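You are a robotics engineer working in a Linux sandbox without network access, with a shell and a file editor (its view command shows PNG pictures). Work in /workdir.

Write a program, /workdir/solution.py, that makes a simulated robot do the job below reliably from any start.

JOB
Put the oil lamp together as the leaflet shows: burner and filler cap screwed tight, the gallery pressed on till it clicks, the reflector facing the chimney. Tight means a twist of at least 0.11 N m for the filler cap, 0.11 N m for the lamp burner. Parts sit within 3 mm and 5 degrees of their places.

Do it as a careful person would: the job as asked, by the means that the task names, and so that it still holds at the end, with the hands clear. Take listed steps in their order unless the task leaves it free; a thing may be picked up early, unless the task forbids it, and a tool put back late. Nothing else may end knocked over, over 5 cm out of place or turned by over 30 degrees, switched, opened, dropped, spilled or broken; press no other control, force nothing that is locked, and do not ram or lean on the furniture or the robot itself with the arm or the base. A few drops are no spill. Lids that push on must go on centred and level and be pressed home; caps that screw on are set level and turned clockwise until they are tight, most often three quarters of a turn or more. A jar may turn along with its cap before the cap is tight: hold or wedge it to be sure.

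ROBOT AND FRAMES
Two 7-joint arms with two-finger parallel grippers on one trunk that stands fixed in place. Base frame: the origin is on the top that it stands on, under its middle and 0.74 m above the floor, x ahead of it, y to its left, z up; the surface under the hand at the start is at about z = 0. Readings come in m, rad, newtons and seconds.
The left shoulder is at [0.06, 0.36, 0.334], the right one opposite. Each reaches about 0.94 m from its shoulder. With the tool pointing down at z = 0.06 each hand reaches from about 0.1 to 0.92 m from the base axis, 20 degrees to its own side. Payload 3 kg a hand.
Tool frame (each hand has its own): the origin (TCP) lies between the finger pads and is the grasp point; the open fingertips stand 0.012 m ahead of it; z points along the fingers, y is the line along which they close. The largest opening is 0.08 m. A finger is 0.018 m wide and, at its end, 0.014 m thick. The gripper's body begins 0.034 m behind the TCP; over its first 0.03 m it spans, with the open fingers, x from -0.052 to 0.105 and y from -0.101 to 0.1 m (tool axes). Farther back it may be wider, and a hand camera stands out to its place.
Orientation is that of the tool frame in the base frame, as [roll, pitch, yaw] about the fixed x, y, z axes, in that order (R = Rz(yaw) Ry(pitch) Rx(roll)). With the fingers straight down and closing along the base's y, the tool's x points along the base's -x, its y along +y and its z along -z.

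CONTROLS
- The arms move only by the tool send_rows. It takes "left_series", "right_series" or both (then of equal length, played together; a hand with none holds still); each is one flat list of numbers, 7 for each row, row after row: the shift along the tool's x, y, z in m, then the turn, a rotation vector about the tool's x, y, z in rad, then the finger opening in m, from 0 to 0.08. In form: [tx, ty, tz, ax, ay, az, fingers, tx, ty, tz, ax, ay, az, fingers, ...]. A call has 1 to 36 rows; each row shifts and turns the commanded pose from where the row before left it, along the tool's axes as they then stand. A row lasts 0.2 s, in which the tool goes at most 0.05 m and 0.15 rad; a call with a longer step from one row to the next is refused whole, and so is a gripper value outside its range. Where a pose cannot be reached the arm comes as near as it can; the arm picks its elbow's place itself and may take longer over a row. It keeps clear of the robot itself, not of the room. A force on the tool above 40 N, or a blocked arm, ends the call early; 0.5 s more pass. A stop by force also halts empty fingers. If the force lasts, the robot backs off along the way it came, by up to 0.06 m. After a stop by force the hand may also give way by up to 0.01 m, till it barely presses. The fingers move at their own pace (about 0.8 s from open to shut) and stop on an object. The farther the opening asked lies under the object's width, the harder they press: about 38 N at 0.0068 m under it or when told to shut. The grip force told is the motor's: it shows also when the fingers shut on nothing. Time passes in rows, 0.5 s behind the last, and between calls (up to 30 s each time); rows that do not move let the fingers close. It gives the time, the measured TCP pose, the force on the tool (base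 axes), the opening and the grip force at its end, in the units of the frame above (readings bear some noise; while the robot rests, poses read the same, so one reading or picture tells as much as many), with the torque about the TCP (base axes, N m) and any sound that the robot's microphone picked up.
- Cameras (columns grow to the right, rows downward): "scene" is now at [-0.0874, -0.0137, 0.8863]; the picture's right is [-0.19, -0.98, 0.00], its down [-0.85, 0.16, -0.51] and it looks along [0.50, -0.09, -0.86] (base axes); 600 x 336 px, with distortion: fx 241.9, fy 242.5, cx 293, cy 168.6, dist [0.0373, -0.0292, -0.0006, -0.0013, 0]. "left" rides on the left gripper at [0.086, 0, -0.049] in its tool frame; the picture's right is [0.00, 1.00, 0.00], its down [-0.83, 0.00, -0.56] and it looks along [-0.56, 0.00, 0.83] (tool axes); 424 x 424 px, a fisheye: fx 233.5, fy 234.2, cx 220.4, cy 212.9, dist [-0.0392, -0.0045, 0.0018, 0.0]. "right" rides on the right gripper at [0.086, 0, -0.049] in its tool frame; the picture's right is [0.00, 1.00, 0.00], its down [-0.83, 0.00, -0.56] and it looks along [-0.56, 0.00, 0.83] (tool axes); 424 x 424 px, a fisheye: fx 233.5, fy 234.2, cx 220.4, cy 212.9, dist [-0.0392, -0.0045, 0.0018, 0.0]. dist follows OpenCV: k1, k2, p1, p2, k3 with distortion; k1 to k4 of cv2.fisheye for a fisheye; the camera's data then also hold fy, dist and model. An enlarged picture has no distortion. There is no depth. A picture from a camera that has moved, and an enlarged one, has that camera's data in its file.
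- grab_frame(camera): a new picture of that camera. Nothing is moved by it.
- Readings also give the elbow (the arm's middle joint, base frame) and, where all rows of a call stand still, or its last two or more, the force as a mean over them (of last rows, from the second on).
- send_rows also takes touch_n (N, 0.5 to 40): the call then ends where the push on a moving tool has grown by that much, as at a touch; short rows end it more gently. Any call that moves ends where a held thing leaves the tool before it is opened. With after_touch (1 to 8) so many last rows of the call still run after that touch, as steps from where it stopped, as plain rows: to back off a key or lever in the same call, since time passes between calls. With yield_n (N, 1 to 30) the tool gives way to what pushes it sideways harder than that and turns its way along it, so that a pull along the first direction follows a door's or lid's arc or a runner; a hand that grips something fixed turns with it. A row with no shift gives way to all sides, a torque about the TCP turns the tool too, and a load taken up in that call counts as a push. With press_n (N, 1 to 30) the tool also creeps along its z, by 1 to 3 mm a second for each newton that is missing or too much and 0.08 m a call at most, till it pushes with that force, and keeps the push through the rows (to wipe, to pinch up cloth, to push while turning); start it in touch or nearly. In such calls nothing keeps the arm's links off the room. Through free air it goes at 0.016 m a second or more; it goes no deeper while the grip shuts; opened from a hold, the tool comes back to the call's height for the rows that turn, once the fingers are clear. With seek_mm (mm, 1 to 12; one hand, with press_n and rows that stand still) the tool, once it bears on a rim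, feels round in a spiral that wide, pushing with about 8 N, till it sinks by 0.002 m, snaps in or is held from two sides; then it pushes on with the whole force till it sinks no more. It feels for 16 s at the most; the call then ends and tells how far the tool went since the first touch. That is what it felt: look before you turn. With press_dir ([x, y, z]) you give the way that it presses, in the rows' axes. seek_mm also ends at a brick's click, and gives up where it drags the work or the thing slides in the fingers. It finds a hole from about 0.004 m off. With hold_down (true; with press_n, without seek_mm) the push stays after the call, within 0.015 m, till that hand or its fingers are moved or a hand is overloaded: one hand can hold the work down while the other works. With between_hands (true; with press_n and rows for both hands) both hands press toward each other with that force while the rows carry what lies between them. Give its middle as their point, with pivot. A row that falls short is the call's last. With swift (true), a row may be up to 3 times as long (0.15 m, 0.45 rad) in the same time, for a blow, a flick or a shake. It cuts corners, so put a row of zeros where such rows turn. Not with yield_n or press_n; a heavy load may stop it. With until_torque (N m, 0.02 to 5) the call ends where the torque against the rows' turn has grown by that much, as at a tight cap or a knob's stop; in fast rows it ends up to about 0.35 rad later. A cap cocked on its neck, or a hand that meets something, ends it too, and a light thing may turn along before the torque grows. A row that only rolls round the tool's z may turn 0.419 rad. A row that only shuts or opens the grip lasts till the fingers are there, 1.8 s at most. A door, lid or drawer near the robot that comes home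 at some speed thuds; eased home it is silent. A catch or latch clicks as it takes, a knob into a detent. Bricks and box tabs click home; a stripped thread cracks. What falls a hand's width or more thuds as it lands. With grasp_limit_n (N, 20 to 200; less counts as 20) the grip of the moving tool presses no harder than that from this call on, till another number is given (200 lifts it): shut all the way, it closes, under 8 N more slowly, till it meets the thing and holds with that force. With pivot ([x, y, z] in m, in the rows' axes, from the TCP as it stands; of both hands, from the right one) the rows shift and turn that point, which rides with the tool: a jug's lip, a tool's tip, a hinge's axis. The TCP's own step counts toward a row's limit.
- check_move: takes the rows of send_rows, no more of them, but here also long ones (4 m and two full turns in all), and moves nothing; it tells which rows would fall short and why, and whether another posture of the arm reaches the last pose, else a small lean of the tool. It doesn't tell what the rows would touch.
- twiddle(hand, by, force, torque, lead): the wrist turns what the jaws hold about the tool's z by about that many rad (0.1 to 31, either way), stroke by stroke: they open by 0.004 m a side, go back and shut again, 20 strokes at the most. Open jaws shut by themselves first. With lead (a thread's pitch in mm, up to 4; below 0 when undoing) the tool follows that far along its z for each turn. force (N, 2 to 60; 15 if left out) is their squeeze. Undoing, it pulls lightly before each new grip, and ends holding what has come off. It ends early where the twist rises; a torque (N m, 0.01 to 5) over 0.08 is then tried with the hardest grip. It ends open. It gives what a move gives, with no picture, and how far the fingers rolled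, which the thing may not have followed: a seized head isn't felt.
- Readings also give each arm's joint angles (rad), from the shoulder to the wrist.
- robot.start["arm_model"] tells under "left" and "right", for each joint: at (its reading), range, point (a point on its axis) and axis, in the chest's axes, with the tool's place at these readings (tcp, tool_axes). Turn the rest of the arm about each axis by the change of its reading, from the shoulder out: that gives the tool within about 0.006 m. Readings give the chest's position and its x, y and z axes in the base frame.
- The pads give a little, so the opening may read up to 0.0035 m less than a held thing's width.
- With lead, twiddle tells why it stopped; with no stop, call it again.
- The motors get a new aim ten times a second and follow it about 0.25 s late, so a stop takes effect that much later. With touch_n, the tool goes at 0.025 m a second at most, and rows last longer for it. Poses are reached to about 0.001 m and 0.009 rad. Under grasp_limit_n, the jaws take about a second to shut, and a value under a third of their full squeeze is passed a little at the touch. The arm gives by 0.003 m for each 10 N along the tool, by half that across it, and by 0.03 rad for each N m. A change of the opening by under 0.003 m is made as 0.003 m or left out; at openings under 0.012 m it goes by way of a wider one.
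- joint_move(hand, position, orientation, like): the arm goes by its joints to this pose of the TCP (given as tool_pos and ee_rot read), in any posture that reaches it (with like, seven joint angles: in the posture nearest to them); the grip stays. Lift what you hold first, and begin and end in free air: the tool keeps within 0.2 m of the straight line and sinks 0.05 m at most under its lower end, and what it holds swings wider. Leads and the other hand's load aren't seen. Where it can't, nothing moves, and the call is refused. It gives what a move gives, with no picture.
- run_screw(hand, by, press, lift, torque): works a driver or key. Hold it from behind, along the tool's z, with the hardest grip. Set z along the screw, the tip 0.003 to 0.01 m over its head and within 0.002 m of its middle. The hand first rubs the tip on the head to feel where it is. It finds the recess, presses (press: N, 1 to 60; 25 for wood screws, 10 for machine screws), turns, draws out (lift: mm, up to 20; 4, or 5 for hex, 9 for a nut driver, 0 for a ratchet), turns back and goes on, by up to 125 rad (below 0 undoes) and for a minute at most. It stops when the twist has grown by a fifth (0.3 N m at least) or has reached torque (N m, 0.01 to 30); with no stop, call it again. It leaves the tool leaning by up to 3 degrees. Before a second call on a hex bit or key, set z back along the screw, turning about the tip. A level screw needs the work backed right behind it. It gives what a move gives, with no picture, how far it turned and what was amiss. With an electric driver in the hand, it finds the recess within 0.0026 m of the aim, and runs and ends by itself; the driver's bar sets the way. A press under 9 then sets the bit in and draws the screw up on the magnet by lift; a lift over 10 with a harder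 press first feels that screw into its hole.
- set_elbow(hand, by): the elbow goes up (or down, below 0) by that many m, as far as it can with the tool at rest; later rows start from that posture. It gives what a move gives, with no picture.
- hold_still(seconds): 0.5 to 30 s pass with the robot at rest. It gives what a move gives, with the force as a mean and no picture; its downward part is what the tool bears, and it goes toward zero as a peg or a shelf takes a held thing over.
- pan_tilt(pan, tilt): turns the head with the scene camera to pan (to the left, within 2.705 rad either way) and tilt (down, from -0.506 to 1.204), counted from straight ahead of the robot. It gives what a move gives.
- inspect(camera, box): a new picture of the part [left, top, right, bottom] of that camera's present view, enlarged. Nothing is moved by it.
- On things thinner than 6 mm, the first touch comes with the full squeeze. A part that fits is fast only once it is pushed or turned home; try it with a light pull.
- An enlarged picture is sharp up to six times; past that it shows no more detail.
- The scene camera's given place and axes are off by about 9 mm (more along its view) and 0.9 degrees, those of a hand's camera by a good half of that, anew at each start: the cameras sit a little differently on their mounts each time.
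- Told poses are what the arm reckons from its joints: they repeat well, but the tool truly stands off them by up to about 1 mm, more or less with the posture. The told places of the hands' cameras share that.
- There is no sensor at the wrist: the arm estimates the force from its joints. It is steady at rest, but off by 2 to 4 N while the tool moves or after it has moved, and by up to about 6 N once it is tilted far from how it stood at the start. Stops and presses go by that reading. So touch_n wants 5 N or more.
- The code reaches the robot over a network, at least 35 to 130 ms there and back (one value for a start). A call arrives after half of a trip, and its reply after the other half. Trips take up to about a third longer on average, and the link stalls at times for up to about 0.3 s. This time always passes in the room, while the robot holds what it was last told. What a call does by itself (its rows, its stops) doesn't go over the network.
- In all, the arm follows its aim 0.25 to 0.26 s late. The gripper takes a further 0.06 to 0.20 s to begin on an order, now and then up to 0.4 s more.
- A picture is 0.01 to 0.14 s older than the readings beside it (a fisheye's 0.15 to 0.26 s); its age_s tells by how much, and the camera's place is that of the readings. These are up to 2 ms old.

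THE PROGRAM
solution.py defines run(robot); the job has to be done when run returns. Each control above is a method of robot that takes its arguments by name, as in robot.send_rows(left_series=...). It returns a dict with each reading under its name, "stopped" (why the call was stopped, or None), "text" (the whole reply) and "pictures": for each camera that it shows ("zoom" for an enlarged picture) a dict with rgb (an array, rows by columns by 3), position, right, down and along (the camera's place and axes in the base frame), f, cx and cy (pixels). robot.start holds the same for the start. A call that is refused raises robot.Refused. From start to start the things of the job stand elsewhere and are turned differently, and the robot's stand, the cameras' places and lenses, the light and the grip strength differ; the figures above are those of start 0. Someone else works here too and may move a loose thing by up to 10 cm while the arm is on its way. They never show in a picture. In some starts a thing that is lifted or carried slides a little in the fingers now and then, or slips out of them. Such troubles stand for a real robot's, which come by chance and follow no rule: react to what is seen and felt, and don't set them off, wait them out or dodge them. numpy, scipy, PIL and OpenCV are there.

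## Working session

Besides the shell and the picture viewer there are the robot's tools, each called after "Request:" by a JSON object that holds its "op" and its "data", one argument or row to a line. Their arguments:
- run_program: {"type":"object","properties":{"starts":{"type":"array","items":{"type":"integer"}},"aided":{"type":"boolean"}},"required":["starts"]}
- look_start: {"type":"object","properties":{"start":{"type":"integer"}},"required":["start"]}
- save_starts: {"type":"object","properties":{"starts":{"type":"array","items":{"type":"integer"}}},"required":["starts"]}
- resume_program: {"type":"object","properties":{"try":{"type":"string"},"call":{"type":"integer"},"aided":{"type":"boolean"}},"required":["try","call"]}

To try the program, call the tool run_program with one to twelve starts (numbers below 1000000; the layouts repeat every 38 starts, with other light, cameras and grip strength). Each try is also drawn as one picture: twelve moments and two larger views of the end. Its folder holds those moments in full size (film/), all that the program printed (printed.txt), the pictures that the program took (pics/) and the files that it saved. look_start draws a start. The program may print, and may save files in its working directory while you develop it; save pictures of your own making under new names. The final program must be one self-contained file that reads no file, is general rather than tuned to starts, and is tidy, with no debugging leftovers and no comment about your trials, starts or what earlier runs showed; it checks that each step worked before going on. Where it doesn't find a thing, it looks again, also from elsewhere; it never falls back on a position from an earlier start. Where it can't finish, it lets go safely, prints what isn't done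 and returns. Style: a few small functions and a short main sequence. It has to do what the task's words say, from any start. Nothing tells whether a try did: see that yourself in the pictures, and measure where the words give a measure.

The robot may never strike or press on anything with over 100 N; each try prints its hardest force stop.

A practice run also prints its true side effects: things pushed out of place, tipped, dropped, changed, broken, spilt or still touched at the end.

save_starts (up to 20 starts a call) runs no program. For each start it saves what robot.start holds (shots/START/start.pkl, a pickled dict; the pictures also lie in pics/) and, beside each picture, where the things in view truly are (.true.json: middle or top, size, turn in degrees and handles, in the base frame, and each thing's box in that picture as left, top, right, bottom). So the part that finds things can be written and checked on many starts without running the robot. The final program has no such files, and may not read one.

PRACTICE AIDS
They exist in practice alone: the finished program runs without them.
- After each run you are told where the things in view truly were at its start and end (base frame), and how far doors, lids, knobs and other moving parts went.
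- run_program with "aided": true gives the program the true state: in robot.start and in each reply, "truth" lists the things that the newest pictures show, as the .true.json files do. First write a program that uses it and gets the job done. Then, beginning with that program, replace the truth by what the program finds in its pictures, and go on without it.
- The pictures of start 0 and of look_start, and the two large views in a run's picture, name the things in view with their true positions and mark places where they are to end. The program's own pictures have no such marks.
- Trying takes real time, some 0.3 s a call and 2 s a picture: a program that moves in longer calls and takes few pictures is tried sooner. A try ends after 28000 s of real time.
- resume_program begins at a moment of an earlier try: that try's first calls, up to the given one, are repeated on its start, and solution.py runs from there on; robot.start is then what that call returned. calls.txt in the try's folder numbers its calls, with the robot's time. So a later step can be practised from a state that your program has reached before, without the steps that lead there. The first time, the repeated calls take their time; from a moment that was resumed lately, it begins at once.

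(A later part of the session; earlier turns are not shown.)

```bash
cd /workdir && cat src/g_cell.py src/h_look.py
```

```text
# ---------------------------------------------------------------- the robot among the things

READY = np.array([0.39, 0, 0, 1.7, 0, 1.4, 0.39])
PARKED = np.array([-1.2, -0.25, 0, 0.95, 0, 2.6, -0.2])


def stations(arm, goal):
    """Postures that a route may pass: its two ends, the same lifted, and a scatter between them and READY."""
    ends, random = [arm.joints, goal], np.random.default_rng(len(arm.failures))
    lifted = [nearest_posture(raised(link_frames(end, arm.side)[TOOL], height), arm.side, end)
              for end in ends for height in (50, 110, 180, 260)]
    scatter = random.dirichlet([0.5] * 3, 150) @ [*ends, READY] + random.normal(size=(150, 7)) * random.random((150, 1)) / 2
    inside = ((scatter > LIMITS[:, 0] + 0.1) & (scatter < LIMITS[:, 1] - 0.1)).all(1)
    return np.array([*ends, *[joints for joints in lifted if joints is not None], *scatter[inside]])


def route(arm, goal, obstacles):
    """The stations on the shortest high and clear path. A link is checked only once it lies on the best path."""
    nodes, boxes = stations(arm, goal), arm.boxes()
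    gaps = gap(link_frames(nodes, arm.side), boxes, obstacles)
    least = min(3, gaps[:2].min() - 2)
    nodes = np.vstack([nodes[:2], nodes[2:][gaps[2:] > least + 8]])
    tips = link_frames(nodes, arm.side)[TOOL, :, :3, 3]
    low, doubt = np.clip((260 - tips[:, 2]) / 150, 0, 1), arm.doubt(nodes) + strain(nodes) / 8
    strides = (abs(nodes[:, None] - nodes) / (1, 1, 1, 1, 2, 2, 4)).max(2)
    costs = 0.5 + strides + (low[:, None] + low) * norm(tips[:, None, :2] - tips[:, :2], axis=2) / 100 + doubt[:, None] + doubt
    checked = np.zeros(costs.shape, bool)
    for _ in range(1000):
        totals, onward = dijkstra(costs * np.where(checked, 1, 1.3), indices=1, return_predecessors=True)
        if totals[0] > 1e6:
            break
        path = [0]
        while path[-1] != 1:
            path.append(onward[path[-1]])
        unchecked = [(a, b) for a, b in zip(path, path[1:]) if not checked[a, b]]
        if not unchecked:
            if _ > 60: print('    route', _, path, round(totals[0], 1), gaps[:2].round())  # DBG
            return nodes[path[1:]]
        a, b = unchecked[0]
        steps = np.linspace(nodes[a], nodes[b], int(strides[a, b] / 0.04) + 3)
        room = gap(link_frames(steps, arm.side), boxes, obstacles)
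        costs[a, b] = costs[b, a] = costs[a, b] + 1e6 * (room.min() < least) + np.exp((8 - room.clip(0)) / 8).sum()
        checked[a, b] = checked[b, a] = True
    raise Trouble("there is no clear route")


class Cell:
    """Both arms, the poses of the things on the table by their shapes, and the parts that are on the lamp.

    `lost` holds the last known poses of things that have to be found again."""

    def __init__(self, robot):
        self.robot = robot
        self.arms = [Arm(robot, "left", 1), Arm(robot, "right", -1)]
        self.places, self.lost, self.fitted = {}, {}, []
        self.sightings, self.errors = {}, []

    def sighted(self, shape, place):
        """Note where the head's camera shows a thing, allowing for that camera's errors found so far."""
        self.sightings[shape] = place
        weights = [1 / (norm(spot - place[:2, 3]) ** 2 + 1) for spot, _ in self.errors]
        error = np.average([error for _, error in self.errors], 0, weights) if weights else (0, 0)
        self.places[shape] = pose((*error, 0)) @ place

    def measured(self, shape, place):
        """Note where a hand's camera shows a thing."""
        sighting = self.sightings.pop(shape, None)
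        if sighting is not None and shape in self.places and norm((place - self.places[shape])[:2, 3]) < (15 if self.errors else 40):
            self.errors.append((sighting[:2, 3], (place - sighting)[:2, 3]))
        self.places[shape] = place
        for thing in self.sightings.items():
            self.sighted(*thing)

    def lose(self, shape):
        """Note that a thing is not where it was, and that its holder may have gone with it."""
        for thing in {shape, *HOLDERS.get(shape, ())[:1]} & set(self.places):
            self.lost[thing] = self.places.pop(thing)
            self.sightings.pop(thing, None)

    def missing(self):
        used = [part.shape for part in self.fitted + [arm.held for arm in self.arms] if part]
        return [shape for shape in THINGS if shape not in self.places and shape not in used]

    def seat(self, part):
        return self.places[FONT] @ part.seat

    def things(self, without=None):
        on_lamp = [(part.shape, self.seat(part)) for part in self.fitted if FONT in self.places]
        return [thing for thing in [*self.places.items(), *on_lamp] if thing[0] is not without]

    def lamp(self, without=None):
        """The font and the parts on it, as one shape."""
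        shape = FONT
        for part in self.fitted:
            shape = shape if part is without else shape.plus(part.shape, part.seat)
        return shape

    def obstacles(self, arm, without=None, other=PARKED):
        """What this arm has to keep clear of while the other arm is in the posture `other`."""
        margin = 5 if self.errors else 25
        lost = [(self.lamp() if shape is FONT else shape, place) for shape, place in self.lost.items()]
        things = [balls(moved(place, shape.surface), margin * (shape in self.sightings))
                  for shape, place in self.things(without) + lost]
        return np.vstack([*things, *[rod(*fixture) for fixture in FIXTURES], arm_balls(other, -arm.side) + (0, 0, 0, 20)])

    def other(self, arm):
        return self.arms[arm is self.arms[0]]

    def travel(self, arm, goal):
        if abs(arm.joints - goal).max() > 0.02:
            for joints in route(arm, goal, self.obstacles(arm, other=self.other(arm).joints)):
                arm.swing(joints)

    @staticmethod
    def parked(arm):
        return abs(arm.joints - PARKED).max() < 0.3

    def park(self, arm):
        if not self.parked(arm):
            self.travel(arm, PARKED)

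    def go(self, arm, goal):
        self.park(self.other(arm))
        self.travel(arm, goal)


@dataclass
class Way:
    """A clear approach: from the posture `hover` straight down to the pose `tool`."""
    cost: float
    tool: np.ndarray
    hover: np.ndarray


def approach(arm, tool, lift, fingers, obstacles):
    """The way down to a tool pose from `lift` above it, or None if it is out of reach or not clear."""
    low = nearest_posture(tool, arm.side)
    hover = None if low is None else nearest_posture(raised(tool, lift), arm.side, low)
    if hover is None or abs(hover - low).max() > 0.8:
        return None
    frames = link_frames(np.linspace(low, hover, 5), arm.side)
    tight = gap(frames, fingers, obstacles).min()
    room = gap(frames, ARM_BOXES, obstacles).min() if tight > 0.5 else 0
    if room > 3:
        return Way(max(strain(low), strain(hover)) + 3 * np.exp(-room / 8) + np.exp(-tight / 3) + arm.doubt(hover), tool, hover)


def best_approach(arm, tools, lift, fingers, obstacles):
    ways = [approach(arm, tool, lift, fingers, obstacles) for tool in tools]
    return min(filter(None, ways), key=lambda way: way.cost, default=None)


# ---------------------------------------------------------------- measuring with a hand's camera

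SEEN = 0.42


def best_of(options):
    """Of (merit, ...) tuples, the one with the highest merit."""
    return max(options, key=lambda option: option[0], default=(0, None))


def corners_of(shape, place):
    return moved(place, shape.surface[::5])


def rests(shape):
    """Poses in which a thing may rest on the table, each with what speaks against it."""
    count = 96 if shape is LEAFLET else 24
    headings = spin("z", np.arange(count) * 2 * np.pi / count)
    if shape not in ROUND:
        return [(place, 0) for place in headings]
    outline = np.vstack([solid.outline for solid in shape.solids])
    hull, found = ConvexHull(np.vstack([outline, outline * (-1, 1)])), [(np.eye(4), 0.3 * (shape in HOLDERS))]
    for (outward, up, offset), ends in zip(hull.equations, hull.points[hull.simplices]):
        tilt = np.arctan2(outward, -up)
        if 1 < tilt < 2.2 and norm(ends[0] - ends[1]) > 8:
            found += [(place, 0.08) for place in headings @ pose((0, 0, -offset)) @ spin("y", tilt)]
    return found


def fit_resting(view, shape, guess, reach):
    """How well the picture bears out a thing that rests within `reach` of the guess, and its pose."""
    upright, pivot = guess[2, 2] > 0.9, pose(moved(guess, shape.middle)[0] * (1, 1, 0))
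    turn = 0 if upright and shape in ROUND else min(0.3, reach / shape.radius + 0.05)
    lean = 0.02 * (upright and shape is WICK)
    start = search(view, shape, guess, (reach, reach, 0, 0, 0, turn), pivot)
    place = refine([view], shape, start, (3, 3, 0.3, lean, lean, turn / 4), start @ inv(guess) @ pivot)
    return agreement(view, shape, place), place


def fit_in_holder(view, shape, holder):
    """The same for a part that stands in its holder, which looks alike from both ends."""
    guesses = holder @ spin("z", np.array([0, np.pi])) @ HOLDERS[shape][1]
    play = (0, 1.5, 0, 0.025, 0, 0.04) if shape is REFLECTOR else (3, 3, 0, 0, 0, 0)
    view = view.around(view.project(corners_of(shape, guesses).reshape(-1, 3)), 30)
    places = [refine([view], shape, guess, np.array(play) / 2 + (0.3, 0.3, 0.3, 0.005, 0.005, 0),
                     start=search(view, shape, guess, play)) for guess in guesses]
    STATE['other'] = min([agreement(view, shape, place) for place in places])  # DBG
    return best_of((agreement(view, shape, place), place) for place in places)


def viewpoint(cell, arm, spot, offset, roll):
    """A clear posture with the tool pointing down at `offset` (in its own axes) from a spot, its last joint near `roll`."""
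    obstacles = cell.obstacles(arm)
    for extra in (0, 60, 120):
        tools = pose(spot + (0, 0, extra)) @ spin("z", np.arange(18) * np.pi / 9) @ DOWN @ pose(offset)
        ways = [way for tool in tools if (way := approach(arm, tool, 0, arm.boxes()[len(ARM_BOXES):], obstacles))]
        if any(way.cost < 1.5 for way in ways):
            break
    if not ways:
        raise Trouble("there is no clear place to look from")
    return min(ways, key=lambda way: way.cost + abs(way.hover[6] - roll)).hover


def calibrate_on_font(cell, arm):
    """Find how the hand's camera sits on its mount, by looking at the font from several sides."""
    views, places = [], []
    locate(cell, FONT)
    for offset, roll in (((20, -60, -270), -2.6), ((-30, 60, -180), -1.3), ((-30, 60, -270), 0), ((20, -60, -180), 1.3)):
        cell.go(arm, viewpoint(cell, arm, cell.places[FONT][:3, 3], offset, roll))
        views.append(arm.look(corners_of(FONT, cell.places[FONT]), 35, cell.things(FONT)))
        start = search(views[-1], FONT, cell.places[FONT], (45, 45, 10, 0, 0, 0.15))
        places.append(refine(views[-1:], FONT, start, (3, 3, 3, 0.015, 0.015, 0.03)))
        log(views[-1], 'cal', FONT, places[-1])  # DBG
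    correction, font = calibrate(views, FONT, places)
    print('cal', six(correction), six(font), [round(agreement(v, FONT, font), 2) for v in views])  # DBG
    if min(agreement(view, FONT, font) for view in views) < SEEN:
        cell.lose(FONT)
        raise Trouble("the font is not where it was seen")
    arm.correction = arm.correction @ correction
    cell.measured(FONT, font)


def measure_loose(cell, arm, shape):
    """Measure a part that is to be picked up. True if it rests about as it was thought to."""
    guess = cell.places[shape]
    view = arm.look(corners_of(shape, guess), 30, cell.things(shape))
    if shape is REFLECTOR:
        _, cell.places[BLOCK] = fit_resting(view, BLOCK, guess @ inv(HOLDERS[shape][1]), 20)
        quality, place = fit_in_holder(view, shape, cell.places[BLOCK])
        print('  block', round(_, 2), round(STATE['other'], 2), true(BLOCK))  # DBG
    else:
        quality, place = fit_resting(view, shape, guess, 28)
    print('  loose', six(place), six(inv(guess) @ place)[:2], round(quality, 2), true(shape))  # DBG
    if quality < 0.55 and shape in ROUND and place[2, 3] < 40:
        spot = moved(place, shape.middle)[0]
        others = [(doubt, *fit_resting(view, shape, pose((spot - moved(rest, shape.middle)[0]) * (1, 1, 0)) @ rest, 10))
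                  for rest, doubt in rests(shape)]
        quality, place = best_of([(quality, place)] + [(merit - doubt, other) for doubt, merit, other in others])
        print('  other', place[:3, 2], round(quality, 2), round(max(m for d, m, o in others if d), 2))  # DBG
    log(view, 'loose', shape, place)  # DBG
    if quality < SEEN:
        cell.lose(shape)
        raise Trouble("it is not where it was seen")
    cell.measured(shape, place)
    return norm(corners_of(shape, place) - corners_of(shape, guess), axis=1).max() < 15 and place[:3, 2] @ guess[:3, 2] > 0.98


def measure_mouth(cell, arm, part):
    """Measure the lamp close to the part's seat, and return the view."""
    lamp, guess, seat = cell.lamp(part), cell.places[FONT], cell.seat(part)
    pivot = raised(seat, part.entry)
    aim = corners_of(part.shape, seat) if part in cell.fitted else moved(seat, np.array([(0, 0, 10), (0, 0, part.entry)]))
    hidden = [t for t in cell.things(FONT) if t[0] in cell.places or t[0] is part.shape]
    view = arm.look(aim, 25 if part in cell.fitted else 40, hidden)
    start = search(view, lamp, guess, (6, 6, 0, 0, 0, 0), pivot)
    font = refine([view], lamp, guess, (3, 3, 0.3, 0, 0, 0.01), pivot, start)
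    print('  mouth', six(inv(pivot) @ font @ inv(guess) @ pivot), round(agreement(view, lamp, font), 2))  # DBG
    log(view, 'close', lamp, font)  # DBG
    if agreement(view, lamp, font) < SEEN:
        cell.lose(FONT)
        raise Trouble("the lamp is not where it was seen")
    cell.places[FONT] = font
    view.screens += cell.things()
    return view


def measure_held(cell, arm, *more_views):
    """Measure how the part sits in the fingers, where it may have slid or tipped."""
    shape = arm.held.shape
    view = arm.look(corners_of(shape, arm.tool @ arm.grip), 10, cell.things())
    guess = arm.tool @ arm.grip
    places = [refine([view, *more_views], shape, guess, (x / 2, 0.3, z / 2, 0.004, tilt / 2, 0.004), arm.tool,
                     search(view, shape, guess, (x, 0, z * (z > 1), 0, tilt * (tilt > 0.01), 0), arm.tool))
              for x, z, tilt in ((1.5, 0.8, 0.008), (3, 12, 0.008), (3, 12, 0.25))]
    merits = [agreement(view, shape, place) - 0.06 * freedom for freedom, place in enumerate(places)]
    place = places[np.argmax(merits)]
    print('  held', np.argmax(merits), *[(six(inv(arm.tool) @ p @ inv(guess) @ arm.tool)[[0, 1, 2, 4]].round(1).tolist(), round(agreement(view, shape, p), 2)) for p in places])  # DBG
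    log(view, 'held', shape, place)  # DBG
    arm.grip = inv(arm.tool) @ place


def measure_fitted(cell, arm, part):
    """How high a part on the lamp stands above its seat."""
    view = measure_mouth(cell, arm, part)
    seat = cell.seat(part)
    start = search(view, part.shape, raised(seat, 5), (1.5, 1.5, 10, 0, 0, 0))
    place = refine([view], part.shape, seat, (0.3, 0.3, 5, 0.02, 0.02, 0.02 * (part.shape not in ROUND)), start=start)
    print('  fitted', six(inv(seat) @ place), round(agreement(view, part.shape, place), 2), true(part.shape))  # DBG
    log(view, 'fitted', part.shape, place)  # DBG
    if agreement(view, part.shape, place) < SEEN:
        cell.fitted.remove(part)
        raise Trouble("it is not on the lamp")
    return (place - seat)[2, 3]
```

```bash
cd /workdir && cat src/i_find.py src/j_job.py
```

```text
# ---------------------------------------------------------------- finding things

THINGS = (LEAFLET, FONT, BLOCK, REFLECTOR, RACK, WICK, CHIMNEY, BURNER, GALLERY, CAP, SIEVE, SPREADER)
FOUND = 1.2


def top_view(views, low, high):
    """Views from one spot, joined into one that looks straight down and shows a millimetre of the table per pixel."""
    eye, size = views[0].eye, (int(high[1] - low[1]), int(high[0] - low[0]))
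    place, centre = pose(eye) @ spin("z", -np.pi / 2) @ spin("x", np.pi), (high - eye[:2])[::-1]

    def lens(focal, middle):
        return np.array([(focal, 0, middle[0]), (0, focal, middle[1]), (0, 0, 1)])
    total = 0
    for view in views:
        weight = np.outer(*map(np.hanning, view.size[::-1]))[..., None] * (view.focal / 500) ** 6
        warp = lens(eye[2], centre) @ place[:3, :3].T @ view.pose[:3, :3] @ inv(lens(view.focal, view.centre))
        total = total + cv2.warpPerspective(np.dstack([view.rgb * weight, weight]).astype(np.float32), warp, size)
    return View((total[..., :3] / (total[..., 3:] + 1e-12)).astype(np.uint8), eye[2], centre, place)


def colour_masks(rgb):
    """Which pixels have which colour, judged against the table's green."""
    logs = np.log(cv2.GaussianBlur(rgb.astype(np.float32), (0, 0), 1) + 6)
    tints = np.dstack([logs[..., ::2] - logs[..., 1:2], logs.mean(-1)])
    table = tints[(tints[..., :2] < -0.12).all(-1)]
    red, blue, light = np.moveaxis(tints - (np.median(table, axis=0) if len(table) else 0), -1, 0)
    grey = (red > 0.1) & (blue > 0.7 * red) & (blue > 0.1) & (blue < 0.48)
    masks = {"paper": grey & (red > 0.18) & (light > 0.2), "red": (red > 0.9) & (blue > -0.2),
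             "wood": (red > 0.3) & (red < 0.65) & (abs(blue + 0.1) < 0.2),
             "glass": (red < 0.18) & (blue > 0.08) & (blue > 1.4 * red + 0.01), "brass": blue < -0.33, "steel": grey}
    return {colour: cv2.morphologyEx((mask & rgb.any(-1)).astype(np.uint8), cv2.MORPH_OPEN, np.ones((3, 3)))
            for colour, mask in masks.items()}


def silhouette(view, solid, place):
    return cv2.convexHull(view.project(moved(place, solid.skin)).astype(np.float32))


def centroid(outline):
    moments = cv2.moments(outline)
    return np.array([moments["m10"], moments["m01"]]) / moments["m00"]


def overlap(a, b):
    shared = cv2.intersectConvexConvex(a, b)[0]
    return shared / (cv2.contourArea(a) + cv2.contourArea(b) - shared)


def fit_patch(view, shape, patch):
    """The merit and the pose of the shape that best explains a patch of its colour."""
    body, guesses = shape.solids[0], []
    for place, doubt in rests(shape):
        for _ in range(2):
            here, there = (view.on_level(centroid(o), shape.middle[2]) for o in (silhouette(view, body, place), patch))
            place = pose(there - here) @ place
        guesses.append((overlap(silhouette(view, body, place), patch) - doubt, place))
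    guesses = sorted(guesses, key=lambda guess: -guess[0])[:24 if shape is FONT else 4]
    view = view.around(patch[:, 0], 60).reduced(120 / shape.radius)
    return best_of((share + quality, place) for share, guess in guesses if share > 0.4
                   for quality, place in [fit_resting(view, shape, guess, 5 + shape.radius / 15)])


def patches_of(cell, view, mask, colour):
    """Outlines of the patches in a colour's mask that no known thing explains."""
    for shape, place in cell.things():
        for solid in shape.solids:
            if solid.colour == colour or solid.colour not in ("wood", "glass", "brass"):
                outline = silhouette(view, solid, place).astype(np.int32)
                cv2.polylines(cv2.fillConvexPoly(mask, outline, 0), [outline], True, 0, 9)
    contours, _ = cv2.findContours(mask, cv2.RETR_LIST, cv2.CHAIN_APPROX_SIMPLE)
    return [cv2.convexHull(contour).astype(np.float32) for contour in contours if cv2.contourArea(contour, True) < -50]


def find_things(cell, view, record):
    """Search a top view for the things that are missing, colour by colour, and record where each one is."""
    for colour, mask in colour_masks(view.rgb).items():
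        view.screens = cell.things()
        for shape, (holder, _) in HOLDERS.items():
            if colour == "glass" and shape in cell.missing() and holder in cell.places:
                quality, place = fit_in_holder(view, shape, cell.places[holder])
                found_hook(view, shape, place, quality, True)  # DBG
                if quality > SEEN:
                    record(shape, place)
        patches = patches_of(cell, view, mask, colour)
        fits = [(*fit_patch(view, shape, patch), shape, index) for index, patch in enumerate(patches)
                for shape in cell.missing() if shape.solids[0].colour == colour and shape is not REFLECTOR
                and 0.15 < cv2.contourArea(patch) / shape.radius ** 2 < 8]
        for merit, place, shape, index in sorted(fits, key=lambda fit: -fit[0]):
            found_hook(view, shape, place, merit, merit > 0.85 and patches[index] is not None and shape not in cell.places)  # DBG
            if merit > FOUND and patches[index] is not None and shape not in cell.places and place[0, 3] < 730:
                record(shape, place)
                patches[index] = None
    cell.lost = {shape: place for shape, place in cell.lost.items() if shape not in cell.places}


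def survey(cell):
    """Raise both hands out of the way and find what the head's camera shows."""
    robot = cell.robot
    for arm in sorted(cell.arms, key=lambda arm: arm.side * arm.tool[1, 3]):
        arm.glide(raised(arm.tool, max(1, 400 - arm.tool[2, 3])), step=40)
        cell.travel(arm, READY)
    robot.pan_tilt(pan=0, tilt=1.15)
    picture = robot.grab_frame(camera="scene")["pictures"]["scene"]
    whole, half = view_of(picture), picture["f"] * np.array([0.28, 0.157])
    middles = whole.project(np.array([(x, y, 0) for x in (110, 320, 550, 880) for y in (390, 10, -370)]))
    boxes = np.c_[middles - half, middles + half].clip(0, np.tile(whole.size, 2)).astype(int).tolist()
    tiles = [view_of(robot.inspect(camera="scene", box=box_)["pictures"]["zoom"]) for box_ in boxes]
    for v in [whole] + tiles: log(v, 'A')  # DBG
    find_things(cell, top_view([whole, *tiles], np.array([-40, -700]), np.array([1250, 700])), cell.sighted)


def look_down(cell, spot, roll):
    """Find what a hand's camera shows from high above a spot on the table."""
    arm = min(cell.arms, key=lambda arm: (arm.held is not None, -arm.side * spot[1] + 200 * cell.parked(arm)))
    cell.go(arm, viewpoint(cell, arm, spot, (0, 0, -330), roll))
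    view = arm.look(spot, 190)
    log(view, 'hand')  # DBG
    find_things(cell, top_view([view], spot[:2] - 260, spot[:2] + 260), cell.measured)


def locate(cell, *wanted):
    """Look for missing things: where they were last, then with the head's camera, then all over the table."""
    last = [cell.lost[shape][:3, 3] * (1, 1, 0) for shape in wanted if shape in cell.lost]
    grid = [np.array([x, y, 0.0]) for y in (0, 240, -240, 480, -480) for x in (130, 330, 530)]
    for roll, spot in product((-2.2, 0.8), [*last, None, *grid]):
        if not set(wanted) & set(cell.missing()):
            return
        print('  locate', [KEY[s] for s in cell.missing()], spot, STATE.get('clock'))  # DBG
        with suppress(Trouble):
            survey(cell) if spot is None else look_down(cell, spot, roll)
    raise Trouble("it is nowhere to be seen")
# ---------------------------------------------------------------- the job

LEAD = 2.0


def way_to_seat(cell, arm, part, grip):
    return best_approach(arm, cell.seat(part) @ part.turns() @ grip, part.entry + 35,
                         finger_boxes(part.width, part.width + 8), cell.obstacles(arm, part.shape))


def choose_grip(cell, part):
    """The arm and the way down to a grip with which the part can be both taken and fitted."""
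    options = []
    for tilt, penalty in part.tilts():
        if options and min(options)[0] < penalty + 1:
            break
        for arm, grip in product(cell.arms, part.grips(tilt)):
            tools = [t for t in cell.places[part.shape] @ part.turns() @ grip if abs(t[2, 1]) < 0.15 and t[2, 2] < -0.2]
            take = best_approach(arm, tools, 60, finger_boxes(part.width, min(80, part.width + 22)),
                                 cell.obstacles(arm, part.shape))
            put = take and way_to_seat(cell, arm, part, grip)
            if put:
                options.append((take.cost + put.cost + penalty, len(options), arm, take))
    if not options:
        raise Trouble("there is no clear way to grip it")
    return min(options)[2:]


def pick(cell, part):
    """Take the part from where it rests, and return the arm that holds it."""
    for _ in range(3):
        arm, way = choose_grip(cell, part)
        grip = inv(cell.places[part.shape]) @ way.tool
        print(part.name, arm.name, 'cost', round(way.cost, 2), 'tilt', round(np.arccos(min(1, -way.tool[2, 2])), 2), way.hover.round(2), STATE.get('clock'))  # DBG
        cell.go(arm, way.hover)
        if measure_loose(cell, arm, part.shape):
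            break
    else:
        raise Trouble("its place is not clear")
    place = cell.places[part.shape]
    arm.opening = min(80, part.width + 22)
    arm.glide(raised(place @ grip, 28), step=9)
    if not arm.glide(place @ grip, step=4, touch_n=10)["stopped"]:
        arm.set_fingers(0, grasp_limit_n=200 if part.fastening == "click" else 30)
    print('  grip', round(arm.width, 1))  # DBG
    if abs(arm.width + 1 - part.width) < min(3.5, part.width - 2):
        arm.held, arm.grip, arm.origin = part, inv(arm.tool) @ place, cell.places.pop(part.shape)
    else:
        arm.set_fingers(part.width + 22)
    arm.glide(raised(arm.tool, max(60, part.entry)))
    if arm.held is None:
        raise Trouble("the fingers missed it")
    return arm


def height_over(arm, place):
    return (arm.tool @ arm.grip - place)[2, 3]


def lower(arm, place, entry, rest):
    """Let the held part down from `entry` to `rest` above a place, feeling for the way in if it catches on a rim."""
    arm.glide(raised(place, entry + 4) @ inv(arm.grip))
    arm.look(place[:3, 3], 40)
    print('  over', (arm.tool @ arm.grip - place)[:3, 3])  # DBG
    for _ in range(3):
        reply = arm.glide(raised(arm.tool, rest / 2 - 1 - height_over(arm, place)), step=3, touch_n=8)
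        print('  in', STATE['n'], (arm.tool @ arm.grip - place)[:3, 3], arm.force, bool(reply['stopped']))  # DBG
        if height_over(arm, place) > rest + 2:
            reply = arm.press_down(10, 5, seek_mm=4)
            print('  seek', STATE['n'], (arm.tool @ arm.grip - place)[:3, 3], arm.force, str(reply['stopped'])[30:50])  # DBG
        if height_over(arm, place) < rest + 2:
            return True
    return False


def put_back(cell, arm):
    """Set the held part down where it was taken from."""
    part = arm.held
    way = best_approach(arm, arm.origin @ part.turns() @ inv(arm.grip), 60, finger_boxes(part.width, part.width + 8),
                        cell.obstacles(arm))
    if way is None:
        raise Trouble("there is no clear way to put it back")
    cell.go(arm, way.hover)
    if lower(arm, way.tool @ arm.grip, 35, 0):
        arm.let_go()
        cell.places[part.shape] = arm.origin
    arm.glide(raised(arm.tool, 60))


def seat_part(cell, arm, part, seat):
    """From above the lamp, aim the held part at its seat (in the font's frame), lower it and let go if it is in."""
    measure_held(cell, arm)
    arm.glide(raised(cell.places[FONT] @ seat, part.entry + part.lookout) @ inv(arm.grip))
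    measure_held(cell, arm, measure_mouth(cell, arm, part))
    checkpoint(cell, seat)  # DBG
    arm.heard = ""
    if lower(arm, cell.places[FONT] @ seat, part.entry, part.rest):
        if part.fastening == "click":
            arm.press_down(30, 8)
            print('  press', height_over(arm, cell.seat(part)), arm.force, arm.heard)  # DBG
        measure_held(cell, arm, measure_mouth(cell, arm, part))
        print('  down', (arm.tool @ arm.grip - cell.seat(part))[:3, 3])  # DBG
        if "snap" in arm.heard or height_over(arm, cell.seat(part)) < 2.5 + part.rest * (part.fastening != "click"):
            arm.let_go()


def insert(cell, arm, part):
    """Carry the held part to the lamp and leave it in its seat. If it will not go in, put it back for a new grip."""
    way = way_to_seat(cell, arm, part, inv(arm.grip))
    if way is not None:
        seat = inv(cell.places[FONT]) @ way.tool @ arm.grip
        cell.go(arm, way.hover)
        for _ in range(3):
            try:
                seat_part(cell, arm, part, seat)
            finally:
                if arm.held is None:
                    cell.fitted.append(part)
                arm.glide(raised(arm.tool, (way.tool - arm.tool)[2, 3] + part.entry + 35), step=12)
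            if arm.held is None:
                return
    put_back(cell, arm)
    raise Trouble("it does not go in as it was held")


def choose_arc(cell, part):
    """The arm, the way down and the angle for the longest clear stroke that turns the part clockwise."""
    options, fingers = [], finger_boxes(part.width, part.width + 10)
    for arm, turn in product(cell.arms, part.turns()[::6]):
        joints = nearest_posture(cell.seat(part) @ turn @ part.grips(0)[0], arm.side)
        if joints is not None:
            rolled = np.tile(joints, (29, 1))
            rolled[:, 6] = np.linspace(-2.8, 1.4, 29)[::-arm.side]
            obstacles, run = cell.obstacles(arm, part.shape), []
            for tool in link_frames(rolled, arm.side)[TOOL]:
                way = approach(arm, tool, 45, fingers, obstacles)
                run = run + [way] if way and way.cost < 3 else []
                if len(run) > 8:
                    cost = max(way.cost for way in run) + 30 / len(run) + norm(arm.tool[:3, 3] - tool[:3, 3]) / 1000
                    options.append((cost, len(options), arm, run[0], 0.15 * (len(run) - 1)))
    if not options:
        raise Trouble("there is no room to turn it")
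    return min(options)[2:]


def tighten(cell, part):
    """Run the part down its thread in long strokes, then pull it tight."""
    arm, way, arc = choose_arc(cell, part)
    grip = inv(cell.seat(part)) @ way.tool
    print('  arc', arm.name, round(arc, 2), way.hover, STATE.get('clock'))  # DBG
    cell.go(arm, way.hover)
    arm.opening, resisted = part.width + 10, False
    try:
        for _ in range(25):
            height = measure_fitted(cell, arm, part)
            start = raised(cell.seat(part) @ grip, height)
            arm.glide(start, step=8)
            before = arm.joints[6]  # DBG
            if height > 0.8 and not resisted:
                arm.set_fingers(0, grasp_limit_n=20)
                resisted = arm.roll(min(arc, 2 * np.pi * (height - 0.3) / LEAD), press_n=4, until_torque=0.2)["stopped"]
                print('  turn', round(arm.joints[6] - before, 2), arm.force, arm.torque, bool(resisted))  # DBG
                arm.set_fingers(part.width + 10)
            else:
                reply = arm.read(cell.robot.twiddle(hand=arm.name, by=1.2, force=15, torque=0.25, lead=LEAD))
                print('  twiddle', STATE['n'], reply['fingers rolled'], reply['clock'])  # DBG
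                if "twist" in str(reply["stopped"]):
                    return
                resisted = False
            turned = rotation_vector(inv(start) @ arm.tool)[2]
            arm.roll(-((turned + 1) % (2 * np.pi) - 1))
        raise Trouble("it does not get tight")
    finally:
        arm.glide(raised(arm.tool, max(1, (way.tool - arm.tool)[2, 3] + 45)))


def verify(cell, part):
    """Check by eye that the part is home. One that stands proud and is not screwed on is to be taken off again."""
    corners = corners_of(part.shape, cell.seat(part))
    arm = min(cell.arms, key=cell.parked)
    if norm(corners - arm.tool[:3, 3], axis=1).min() > part.entry + 50:
        cell.go(arm, viewpoint(cell, arm, np.r_[corners.mean(0)[:2], corners[:, 2].max()], (0, 0, -50), arm.joints[6]))
    height = measure_fitted(cell, arm, part)
    if height > 2 + 20 * (part.shape is REFLECTOR):
        if part.fastening != "screw":
            cell.fitted.remove(part)
            cell.places[part.shape] = raised(cell.seat(part), height)
        raise Trouble(f"it stands {height:.0f} mm too high")


def assemble(cell, part):
    """Take up the work on a part wherever it stands, and finish it."""
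    locate(cell, FONT, part.shape)
    if part not in cell.fitted:
        insert(cell, next((arm for arm in cell.arms if arm.held is part), None) or pick(cell, part), part)
        checkpoint(cell)  # DBG
    if part.fastening == "screw":
        tighten(cell, part)
    verify(cell, part)
    checkpoint(cell)  # DBG


def persist(name, step, cell, subject):
    """Repeat a step until it works. False if it never does."""
    for _ in range(6):
        try:
            step(cell, subject)
            return True
        except (Trouble, cell.robot.Refused) as trouble:
            print(f"{name}: {trouble}")
    return False


def run(robot):
    cell, to_do = Cell(robot), list(PARTS)
    if all(persist(f"{arm.name} camera", calibrate_on_font, cell, arm) for arm in cell.arms):
        with suppress(Trouble):
            locate(cell, *[part.shape for part in PARTS])
        checkpoint(cell)  # DBG
        while to_do and persist(to_do[0].name, assemble, cell, to_do[0]):
            to_do.pop(0)
    for arm in sorted(cell.arms, key=lambda arm: arm.held is None):
        with suppress(Trouble, robot.Refused):
            if arm.held is not None:
                put_back(cell, arm)
            cell.park(arm)
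    print("Not done: " + ", ".join(part.name for part in to_do) if to_do else "The lamp is put together.")
```

```bash
cd /workdir && cat dev/aided.py dev/wrap_real.py dev/build.py dev/sub.py dev/t7.py dev/show.py dev/sh.py dev/x1.py; cat solution.py; ls; ls dev; ls runs 2>/dev/null | tail -12
```

```text
"""dev wrapper: logging + truth survey"""
import re,sys,pickle,traceback,time; sys.path.insert(0,'/workdir/dev')
import numpy as np
import lamp as L
from lamp import *
np.set_printoptions(precision=2,suppress=True,linewidth=200)
NAMES={'filler sieve':SIEVE,'filler cap':CAP,'round wick':WICK,'lamp burner':BURNER,'flame spreader':SPREADER,'chimney gallery':GALLERY,'glass chimney':CHIMNEY,'lamp reflector':REFLECTOR,'oil lamp font':FONT,'slotted block':BLOCK,'lamp parts rack':RACK,'lamp leaflet':LEAFLET}
KEY={v:k for k,v in NAMES.items()}
LOG=[]; STATE={}; TIMES={}
def six(T): return np.r_[T[:3,3],rotation_vector(T)*1e3]
def log(view,tag,shape=None,place=None):
    c=STATE.get('cell')
    LOG.append(dict(rgb=view.rgb,focal=view.focal,centre=view.centre,told=view.pose,view=view if tag=='cal' else None,pose=view.pose,tag=tag,shape=KEY.get(shape,'lamp'),place=place,
        fitted=[p.name for p in c.fitted] if c else [],font=c.places.get(FONT) if c else None,screens=[(KEY[s],p) for s,p in view.screens if s in KEY],
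        arms=[(a.tool,a.width,a.joints,a.correction) for a in c.arms] if c else None,n=STATE.get('n')))
def sounds(r): return [k if v is None or v=='' else (k,str(v)[:200].split('; the commanded')[0]) for k,v in r.items() if 'joints allow' not in k and not k.startswith(('left_','right_','chest','head')) and k not in('clock','stopped','text','pictures','truth')]
def places(T):
    W={}
    for n,sh in NAMES.items():
        if n not in T: continue
        t=T[n]; g=pose([*np.array(t['centre'][:2])*1e3,t['foot_top_z'][0]*1e3],[0,0,np.radians(t['yaw'])])
        if sh is FONT: g=g@pose([10.6,-7.3,0])
        if sh is REFLECTOR: g=g@pose([0,2.2,0])
        if sh is LEAFLET: g=g@spin('z',np.pi/2)
        W[sh]=g
    return W
def truth_survey(cell):
    import truth; T=truth.truth(STATE['start']%38) if 'truth' not in cell.robot.start else {t['name']:t for t in cell.robot.start['truth']}
    for a in cell.arms: a.swing(nearest_posture(pose((500,180*a.side,420))@DOWN,a.side))
    cell.robot.pan_tilt(pan=0,tilt=1.15); cell.robot.hold_still(seconds=.6)
    r=cell.robot.grab_frame(camera='scene'); P=r['pictures']['scene']; T.update({t['name']:t for t in r.get('truth',[])}); v=view_of(P); log(v,'scene')
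    if STATE.get('tiles',True):
      for x,y in product((150,450),(400,130,-130,-400)):
        u=v.project(np.array([x,y,0.])); w=P['f']*.27; h=w*.56
        r=cell.robot.inspect(camera='scene',box=[int(u[0]-w),int(u[1]-h),int(u[0]+w),int(u[1]+h)]); T.update({t['name']:t for t in r.get('truth',[])})
        log(view_of(r['pictures']['zoom']),'tile')
    STATE['truth']=T; cell.places=places(T)
CHECK={}
def checkpoint(c,extra=None):
    for e in LOG:
        if e['view'] is not None: e['pose']=e['view'].pose; e['view']=None
    CHECK[STATE['n']]=dict(places={KEY[s]:p for s,p in c.places.items()},fitted=[p.name for p in c.fitted],extra=extra,
        errors=c.errors,arms=[dict(correction=a.correction,bias=a.bias.copy(),looks=a.looks,grip=a.grip,origin=a.origin,opening=a.opening,held=a.held and a.held.name) for a in c.arms])
    pickle.dump(CHECK,open('check.pkl','wb')); print('  @',STATE['n'])
def restore_from(robot,run,n):
    k=pickle.load(open(f'/workdir/runs/{run}/check.pkl','rb'))[n]; P={p.name:p for p in PARTS}
    robot.start={**robot.start,'pictures':pickle.load(open('/workdir/shots/0/start.pkl','rb'))['pictures']}; STATE['n']=n
    c=Cell(robot); c.errors=k.get('errors',[]); c.places={NAMES[s]:p for s,p in k['places'].items()}; c.fitted=[P[x] for x in k['fitted']]
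    for a,d in zip(c.arms,k['arms']): a.__dict__.update(d); a.held=P.get(d['held']); a.read(robot.start)
    return c,k['extra']
def true(shape):
    t=STATE.get('now',{}).get(KEY[shape]); return '' if t is None else f"T{(np.array([*t['centre'],t['foot_top_z'][0]])*1e3).round().tolist()}"
def note(arm,r):
    STATE['clock']=r['clock']
    if r.get('heard') or (r.get('stopped') and 'as was asked' not in r['stopped'] and 'amount asked' not in r['stopped'] and 'it sank' not in r['stopped']): print('  !',STATE.get('n'),r['clock'],r.get('heard'),str(r.get('stopped'))[:70],arm.joints,arm.told,arm.force)
    if arm.held is not None and arm.opening==0 and arm.width<arm.held.width-4 and not STATE.get('lost'): STATE['lost']=True; print('  ! LOST',STATE.get('n'),r['clock'],arm.width,arm.tool[:3,3])
def refind(cell):
    for a in cell.arms:
        if a.held is not None and a.width<a.held.width-4: a.held=None; a.set_fingers(80); STATE['lost']=False
    want=[s for s in [FONT]+[p.shape for p in PARTS if p not in cell.fitted and all(a.held is not p for a in cell.arms)] if s not in cell.places]
    if want:
        for a in cell.arms: cell.park(a)
        r=cell.robot.grab_frame(camera='scene'); log(view_of(r['pictures']['scene']),'scene'); W=places({t['name']:t for t in r['truth']})
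        for t in r['truth']:
            if NAMES.get(t['name']) in want: print('  refind',{k:v for k,v in t.items() if k!='box'}); cell.places[NAMES[t['name']]]=W[NAMES[t['name']]]
def found_hook(view,sh,p,merit,free):
    if free and (merit<1.5 and sh not in HOLDERS or STATE['n']>60): print('  found',KEY[sh],p[:3,3],round(p[2,2],2),round(merit,2))
L.found_hook=found_hook; L.KEY=KEY
L.true,L.note,L.refind=true,note,refind
L.six,L.log,L.sounds,L.checkpoint,L.STATE=six,log,sounds,checkpoint,STATE
class Counter:
    def __init__(s,r): s._r=r; s.start=r.start; s.Refused=r.Refused; STATE['n']=0
    def __getattr__(s,k):
        f=getattr(s._r,k)
        def g(**a):
            STATE['n']+=1; t=time.time()
            try:
                r=f(**a)
                for t_ in r.get('truth',[]) if k in('inspect','grab_frame') else []:
                    o=STATE.setdefault('now',{}).get(t_['name']); STATE['now'][t_['name']]=t_
                    if o and norm(np.subtract(o['centre'],t_['centre']))>.004 and abs(o['centre'][2]-t_['centre'][2])<.003 and t_['foot_top_z'][0]<.01: print('  ! MOVED',STATE['n'],t_['name'],o['centre'],t_['centre'],o['yaw'],t_['yaw'])
                return r
            finally: TIMES.setdefault(k,[]).append(time.time()-t)
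        return g
_init=Cell.__init__
def init(self,robot): _init(self,robot); STATE['cell']=self
Cell.__init__=init
def main(robot,fn=None,aided=True):
    if aided: L.survey=truth_survey
    t=time.time(); out=sys.stdout; sys.stdout=open('out.txt','w',buffering=1)
    try: (fn or L.run)(Counter(robot))
    except Exception: traceback.print_exc(file=sys.stdout)
    for e in LOG:
        v=e.pop('view')
        if v is not None: e['pose']=v.pose
    pickle.dump((LOG,STATE.get('truth')),open('log.pkl','wb')); sys.stdout=out; print(''.join(l[:110].rstrip()+'\n' for l in open('out.txt') if re.match(r'  ! (MOVED|LOST)|[\w .]+: |  REF',l))[-900:],end=''); print('real',round(time.time()-t),'cpu',round(time.process_time()),'calls',STATE['n'])
import sys; sys.path.insert(0,'/workdir/dev')
import aided
def run(robot): aided.main(robot,aided=False)
import glob,sys
src=''.join(open(f).read() for f in sorted(glob.glob('/workdir/src/*.py')))
open('/workdir/dev/lamp.py','w').write(src.rstrip()+'\n')
def sub(p,*pairs):
    p='/workdir/'+p; s=open(p).read()
    for a,b in pairs:
        assert a in s,(p,a); s=s.replace(a,b)
    open(p,'w').write(s)
def between(p,a,b,new):
    p='/workdir/'+p; s=open(p).read(); i=s.index(a); j=s.index(b,i) if b else len(s); open(p,'w').write(s[:i]+new+s[j:])
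"""offline planner check"""
import aided,truth,sys,time,pickle
from aided import *
class R:
    class Refused(Exception): pass
for s in eval(sys.argv[1]):
    r=R(); r.start=pickle.load(open(f'/workdir/shots/{s}/start.pkl','rb')); c=Cell(r); W=places(truth.truth(s)); t=time.time()
    for sh,p in W.items(): c.sighted(sh,p)
    c.measured(FONT,W[FONT]); out=[]
    for a in c.arms:
        out.append([round(viewpoint(c,a,W[FONT][:3,3],o,ro)[6],1).item() for o,ro in (((20, -60, -270), -2.6), ((-30, 60, -180), -1.3), ((-30, 60, -270), 0), ((20, -60, -180), 1.3))])
    for p in PARTS:
        if p.shape in c.places:
            try:
                a,w=choose_grip(c,p); put=way_to_seat(c,a,p,inv(c.places[p.shape])@w.tool); out.append(f"{a.name[0]}{np.arccos(min(1,-w.tool[2,2])):.1f}/{w.cost:.1f}/{put.cost:.1f}"); a.tool=put.tool
            except Trouble: out.append('FAIL '+p.name)
        c.forget(p.shape); c.fitted.append(p)
        if p.fastening=='screw':
            try: a,w,arc=choose_arc(c,p); out.append(f"[{a.name[0]}{arc:.1f}]")
            except Trouble: out.append('FAILARC')
    print(s,*out,round(time.time()-t),flush=True)
from viz import *
import aided,sys
from lamp import *
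def load(run):
    import glob
    d=run if '/' in str(run) else glob.glob(f'/workdir/runs/{int(run):03d}_*')[0]
    return pickle.load(open(d+'/log.pkl','rb'))
def shape_of(e):
    if e['shape']!='lamp': return aided.NAMES[e['shape']]
    sh=FONT
    for p in PARTS:
        if p.name in e['fitted']: sh=sh.plus(p.shape,p.seat)
    return sh
def view_at(e,fingers=True):
    v=View.__new__(View); v.rgb,v.focal,v.centre,v.told,v.pose=e['rgb'],e['focal'],e['centre'],e['told'],e['pose']; v.size=np.array(v.rgb.shape[1::-1])
    v.screens=[(aided.NAMES[n],p) for n,p in e['screens']]
    for tool,w,q,c in e['arms'] or []:
        if fingers and abs(tool@CAMERA-v.told).max()<15: v.screens.append((Shape(*[box(*zip(lo,hi),'black') for _,lo,hi,_ in finger_boxes(w,w)]),tool)); v.tool=tool
    return v
if __name__=='__main__':
    LOG,T=load(sys.argv[1])
    if len(sys.argv)<3: print(' '.join(f"{i}:{e['tag']}/{e['shape'].split()[-1]}@{e['n']}" for i,e in enumerate(LOG))); sys.exit()
    idx=list(eval(sys.argv[2])); sc=float(sys.argv[4]) if len(sys.argv)>4 else 1
    mont([overlay(view_at(LOG[i]),[(shape_of(LOG[i]),LOG[i]['place'])] if LOG[i]['place'] is not None and len(sys.argv)<6 else [],sc) for i in idx],cols=int(sys.argv[3]) if len(sys.argv)>3 else 4,labels=[f"{i} {LOG[i]['tag']}" for i in idx])
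"""python3 sh.py cols scale run:idx,idx run:idx ... (suffix r = raw)"""
from show import *
import glob
cols,sc=int(sys.argv[1]),float(sys.argv[2]); ims=[];labs=[]
for a in sys.argv[3:]:
    r,idx=a.split(':'); d=sorted(glob.glob(f'/workdir/runs/*{r}'))[-1]; LOG,T=load(d)
    for i in idx.split(','):
        e=LOG[int(i.rstrip('r'))]; raw=i.endswith('r') or e['place'] is None
        sh=None if raw else shape_of(e)
        ims.append(overlay(view_at(e),[] if raw else [(sh,e['place'])],sc)); labs.append(f"{r} {i} {e['tag']}")
mont(ims,cols=cols,labels=labs)
from aided import *
def exp(robot):
    cell,_=restore_from(robot,'021_start140',50); part=PARTS[0]; arm=cell.arms[1]
    obs=cell.obstacles(arm,part.shape); nf=len(np.vstack([rod(*f) for f in FIXTURES])); no=len(arm_balls(PARKED,1))
    groups=dict(things=obs[:-nf-no],fix=obs[-nf-no:-no],other=obs[-no:]-(0,0,0,20)); print(cell.arms[0].joints,arm.joints)
    rows=[]
    for tilt in (0,.15,.3,.45,.6,.8,.95,1.1):
      for grip in part.grips(tilt):
        for t in cell.places[part.shape]@part.turns()@grip:
            low=nearest_posture(t,arm.side); hov=None if low is None else nearest_posture(raised(t,60),arm.side,low)
            if hov is None: continue
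            fr=link_frames(np.linspace(low,hov,5),arm.side); g={k:round(gap(fr,ARM_BOXES,o).min()) for k,o in groups.items()}
            if g['things']>-3 and g['other']>-25 and g['fix']>-15: rows.append((tilt,g,t,low))
    for tilt,g,t,low in rows:
        out=[]
        for T in (raised(t,60),t):
            s=inv(arm.tool)@T
            x=robot.check_move(**{arm.name+'_series':[*map(float,s[:3,3]/1000),*map(float,rotation_vector(s)),.04]})['text']
            out.append('OK' if 'short' not in x else ('alt' if 'another posture' in x else 'NO')+':'+x.split('row 1:')[1].split(';')[0][-22:])
        print(tilt,*g.values(),t[:3,2],t[:3,0],low,round(strain(low),1),*out)
    print(x)
def run(robot): main(robot,exp,aided=False)
import sys; sys.path.insert(0,'/workdir/dev')
from x1 import run
alltruth.txt
dev
pics
runs
shots
solution.py
src
src_v1
start0
__pycache__
aided.py
base.py
build.py
c1.py
cal0.pkl
cal30.pkl
d1.py
d1a.txt
d1b.txt
d2.py
d3.py
d4.py
d5.py
e1.py
e2.py
e3.py
e4.py
lamp.py
m1.py
m2.py
m3.py
m4.py
m5.py
meas.py
mont.py
p1.py
p2.py
p3.py
p4.py
p5.py
p6.py
q1.py
q2.py
s1.py
s2.py
s3.py
s4.py
s5.py
s6.py
sh.py
show.py
sub.py
t1.py
t2.py
t3.py
t4.py
t5.py
t6.py
t7.py
t8.py
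top.py
truth.py
tune.py
tune2.py
viz.py
wrap_aided.py
wrap_real.py
x1.py
x2.py
x3.py
x4.py
020_start95
020_start99
021_start114
021_start117
021_start125
021_start133
021_start136
021_start138
021_start140
021_start151
022_start140
023_start140
```

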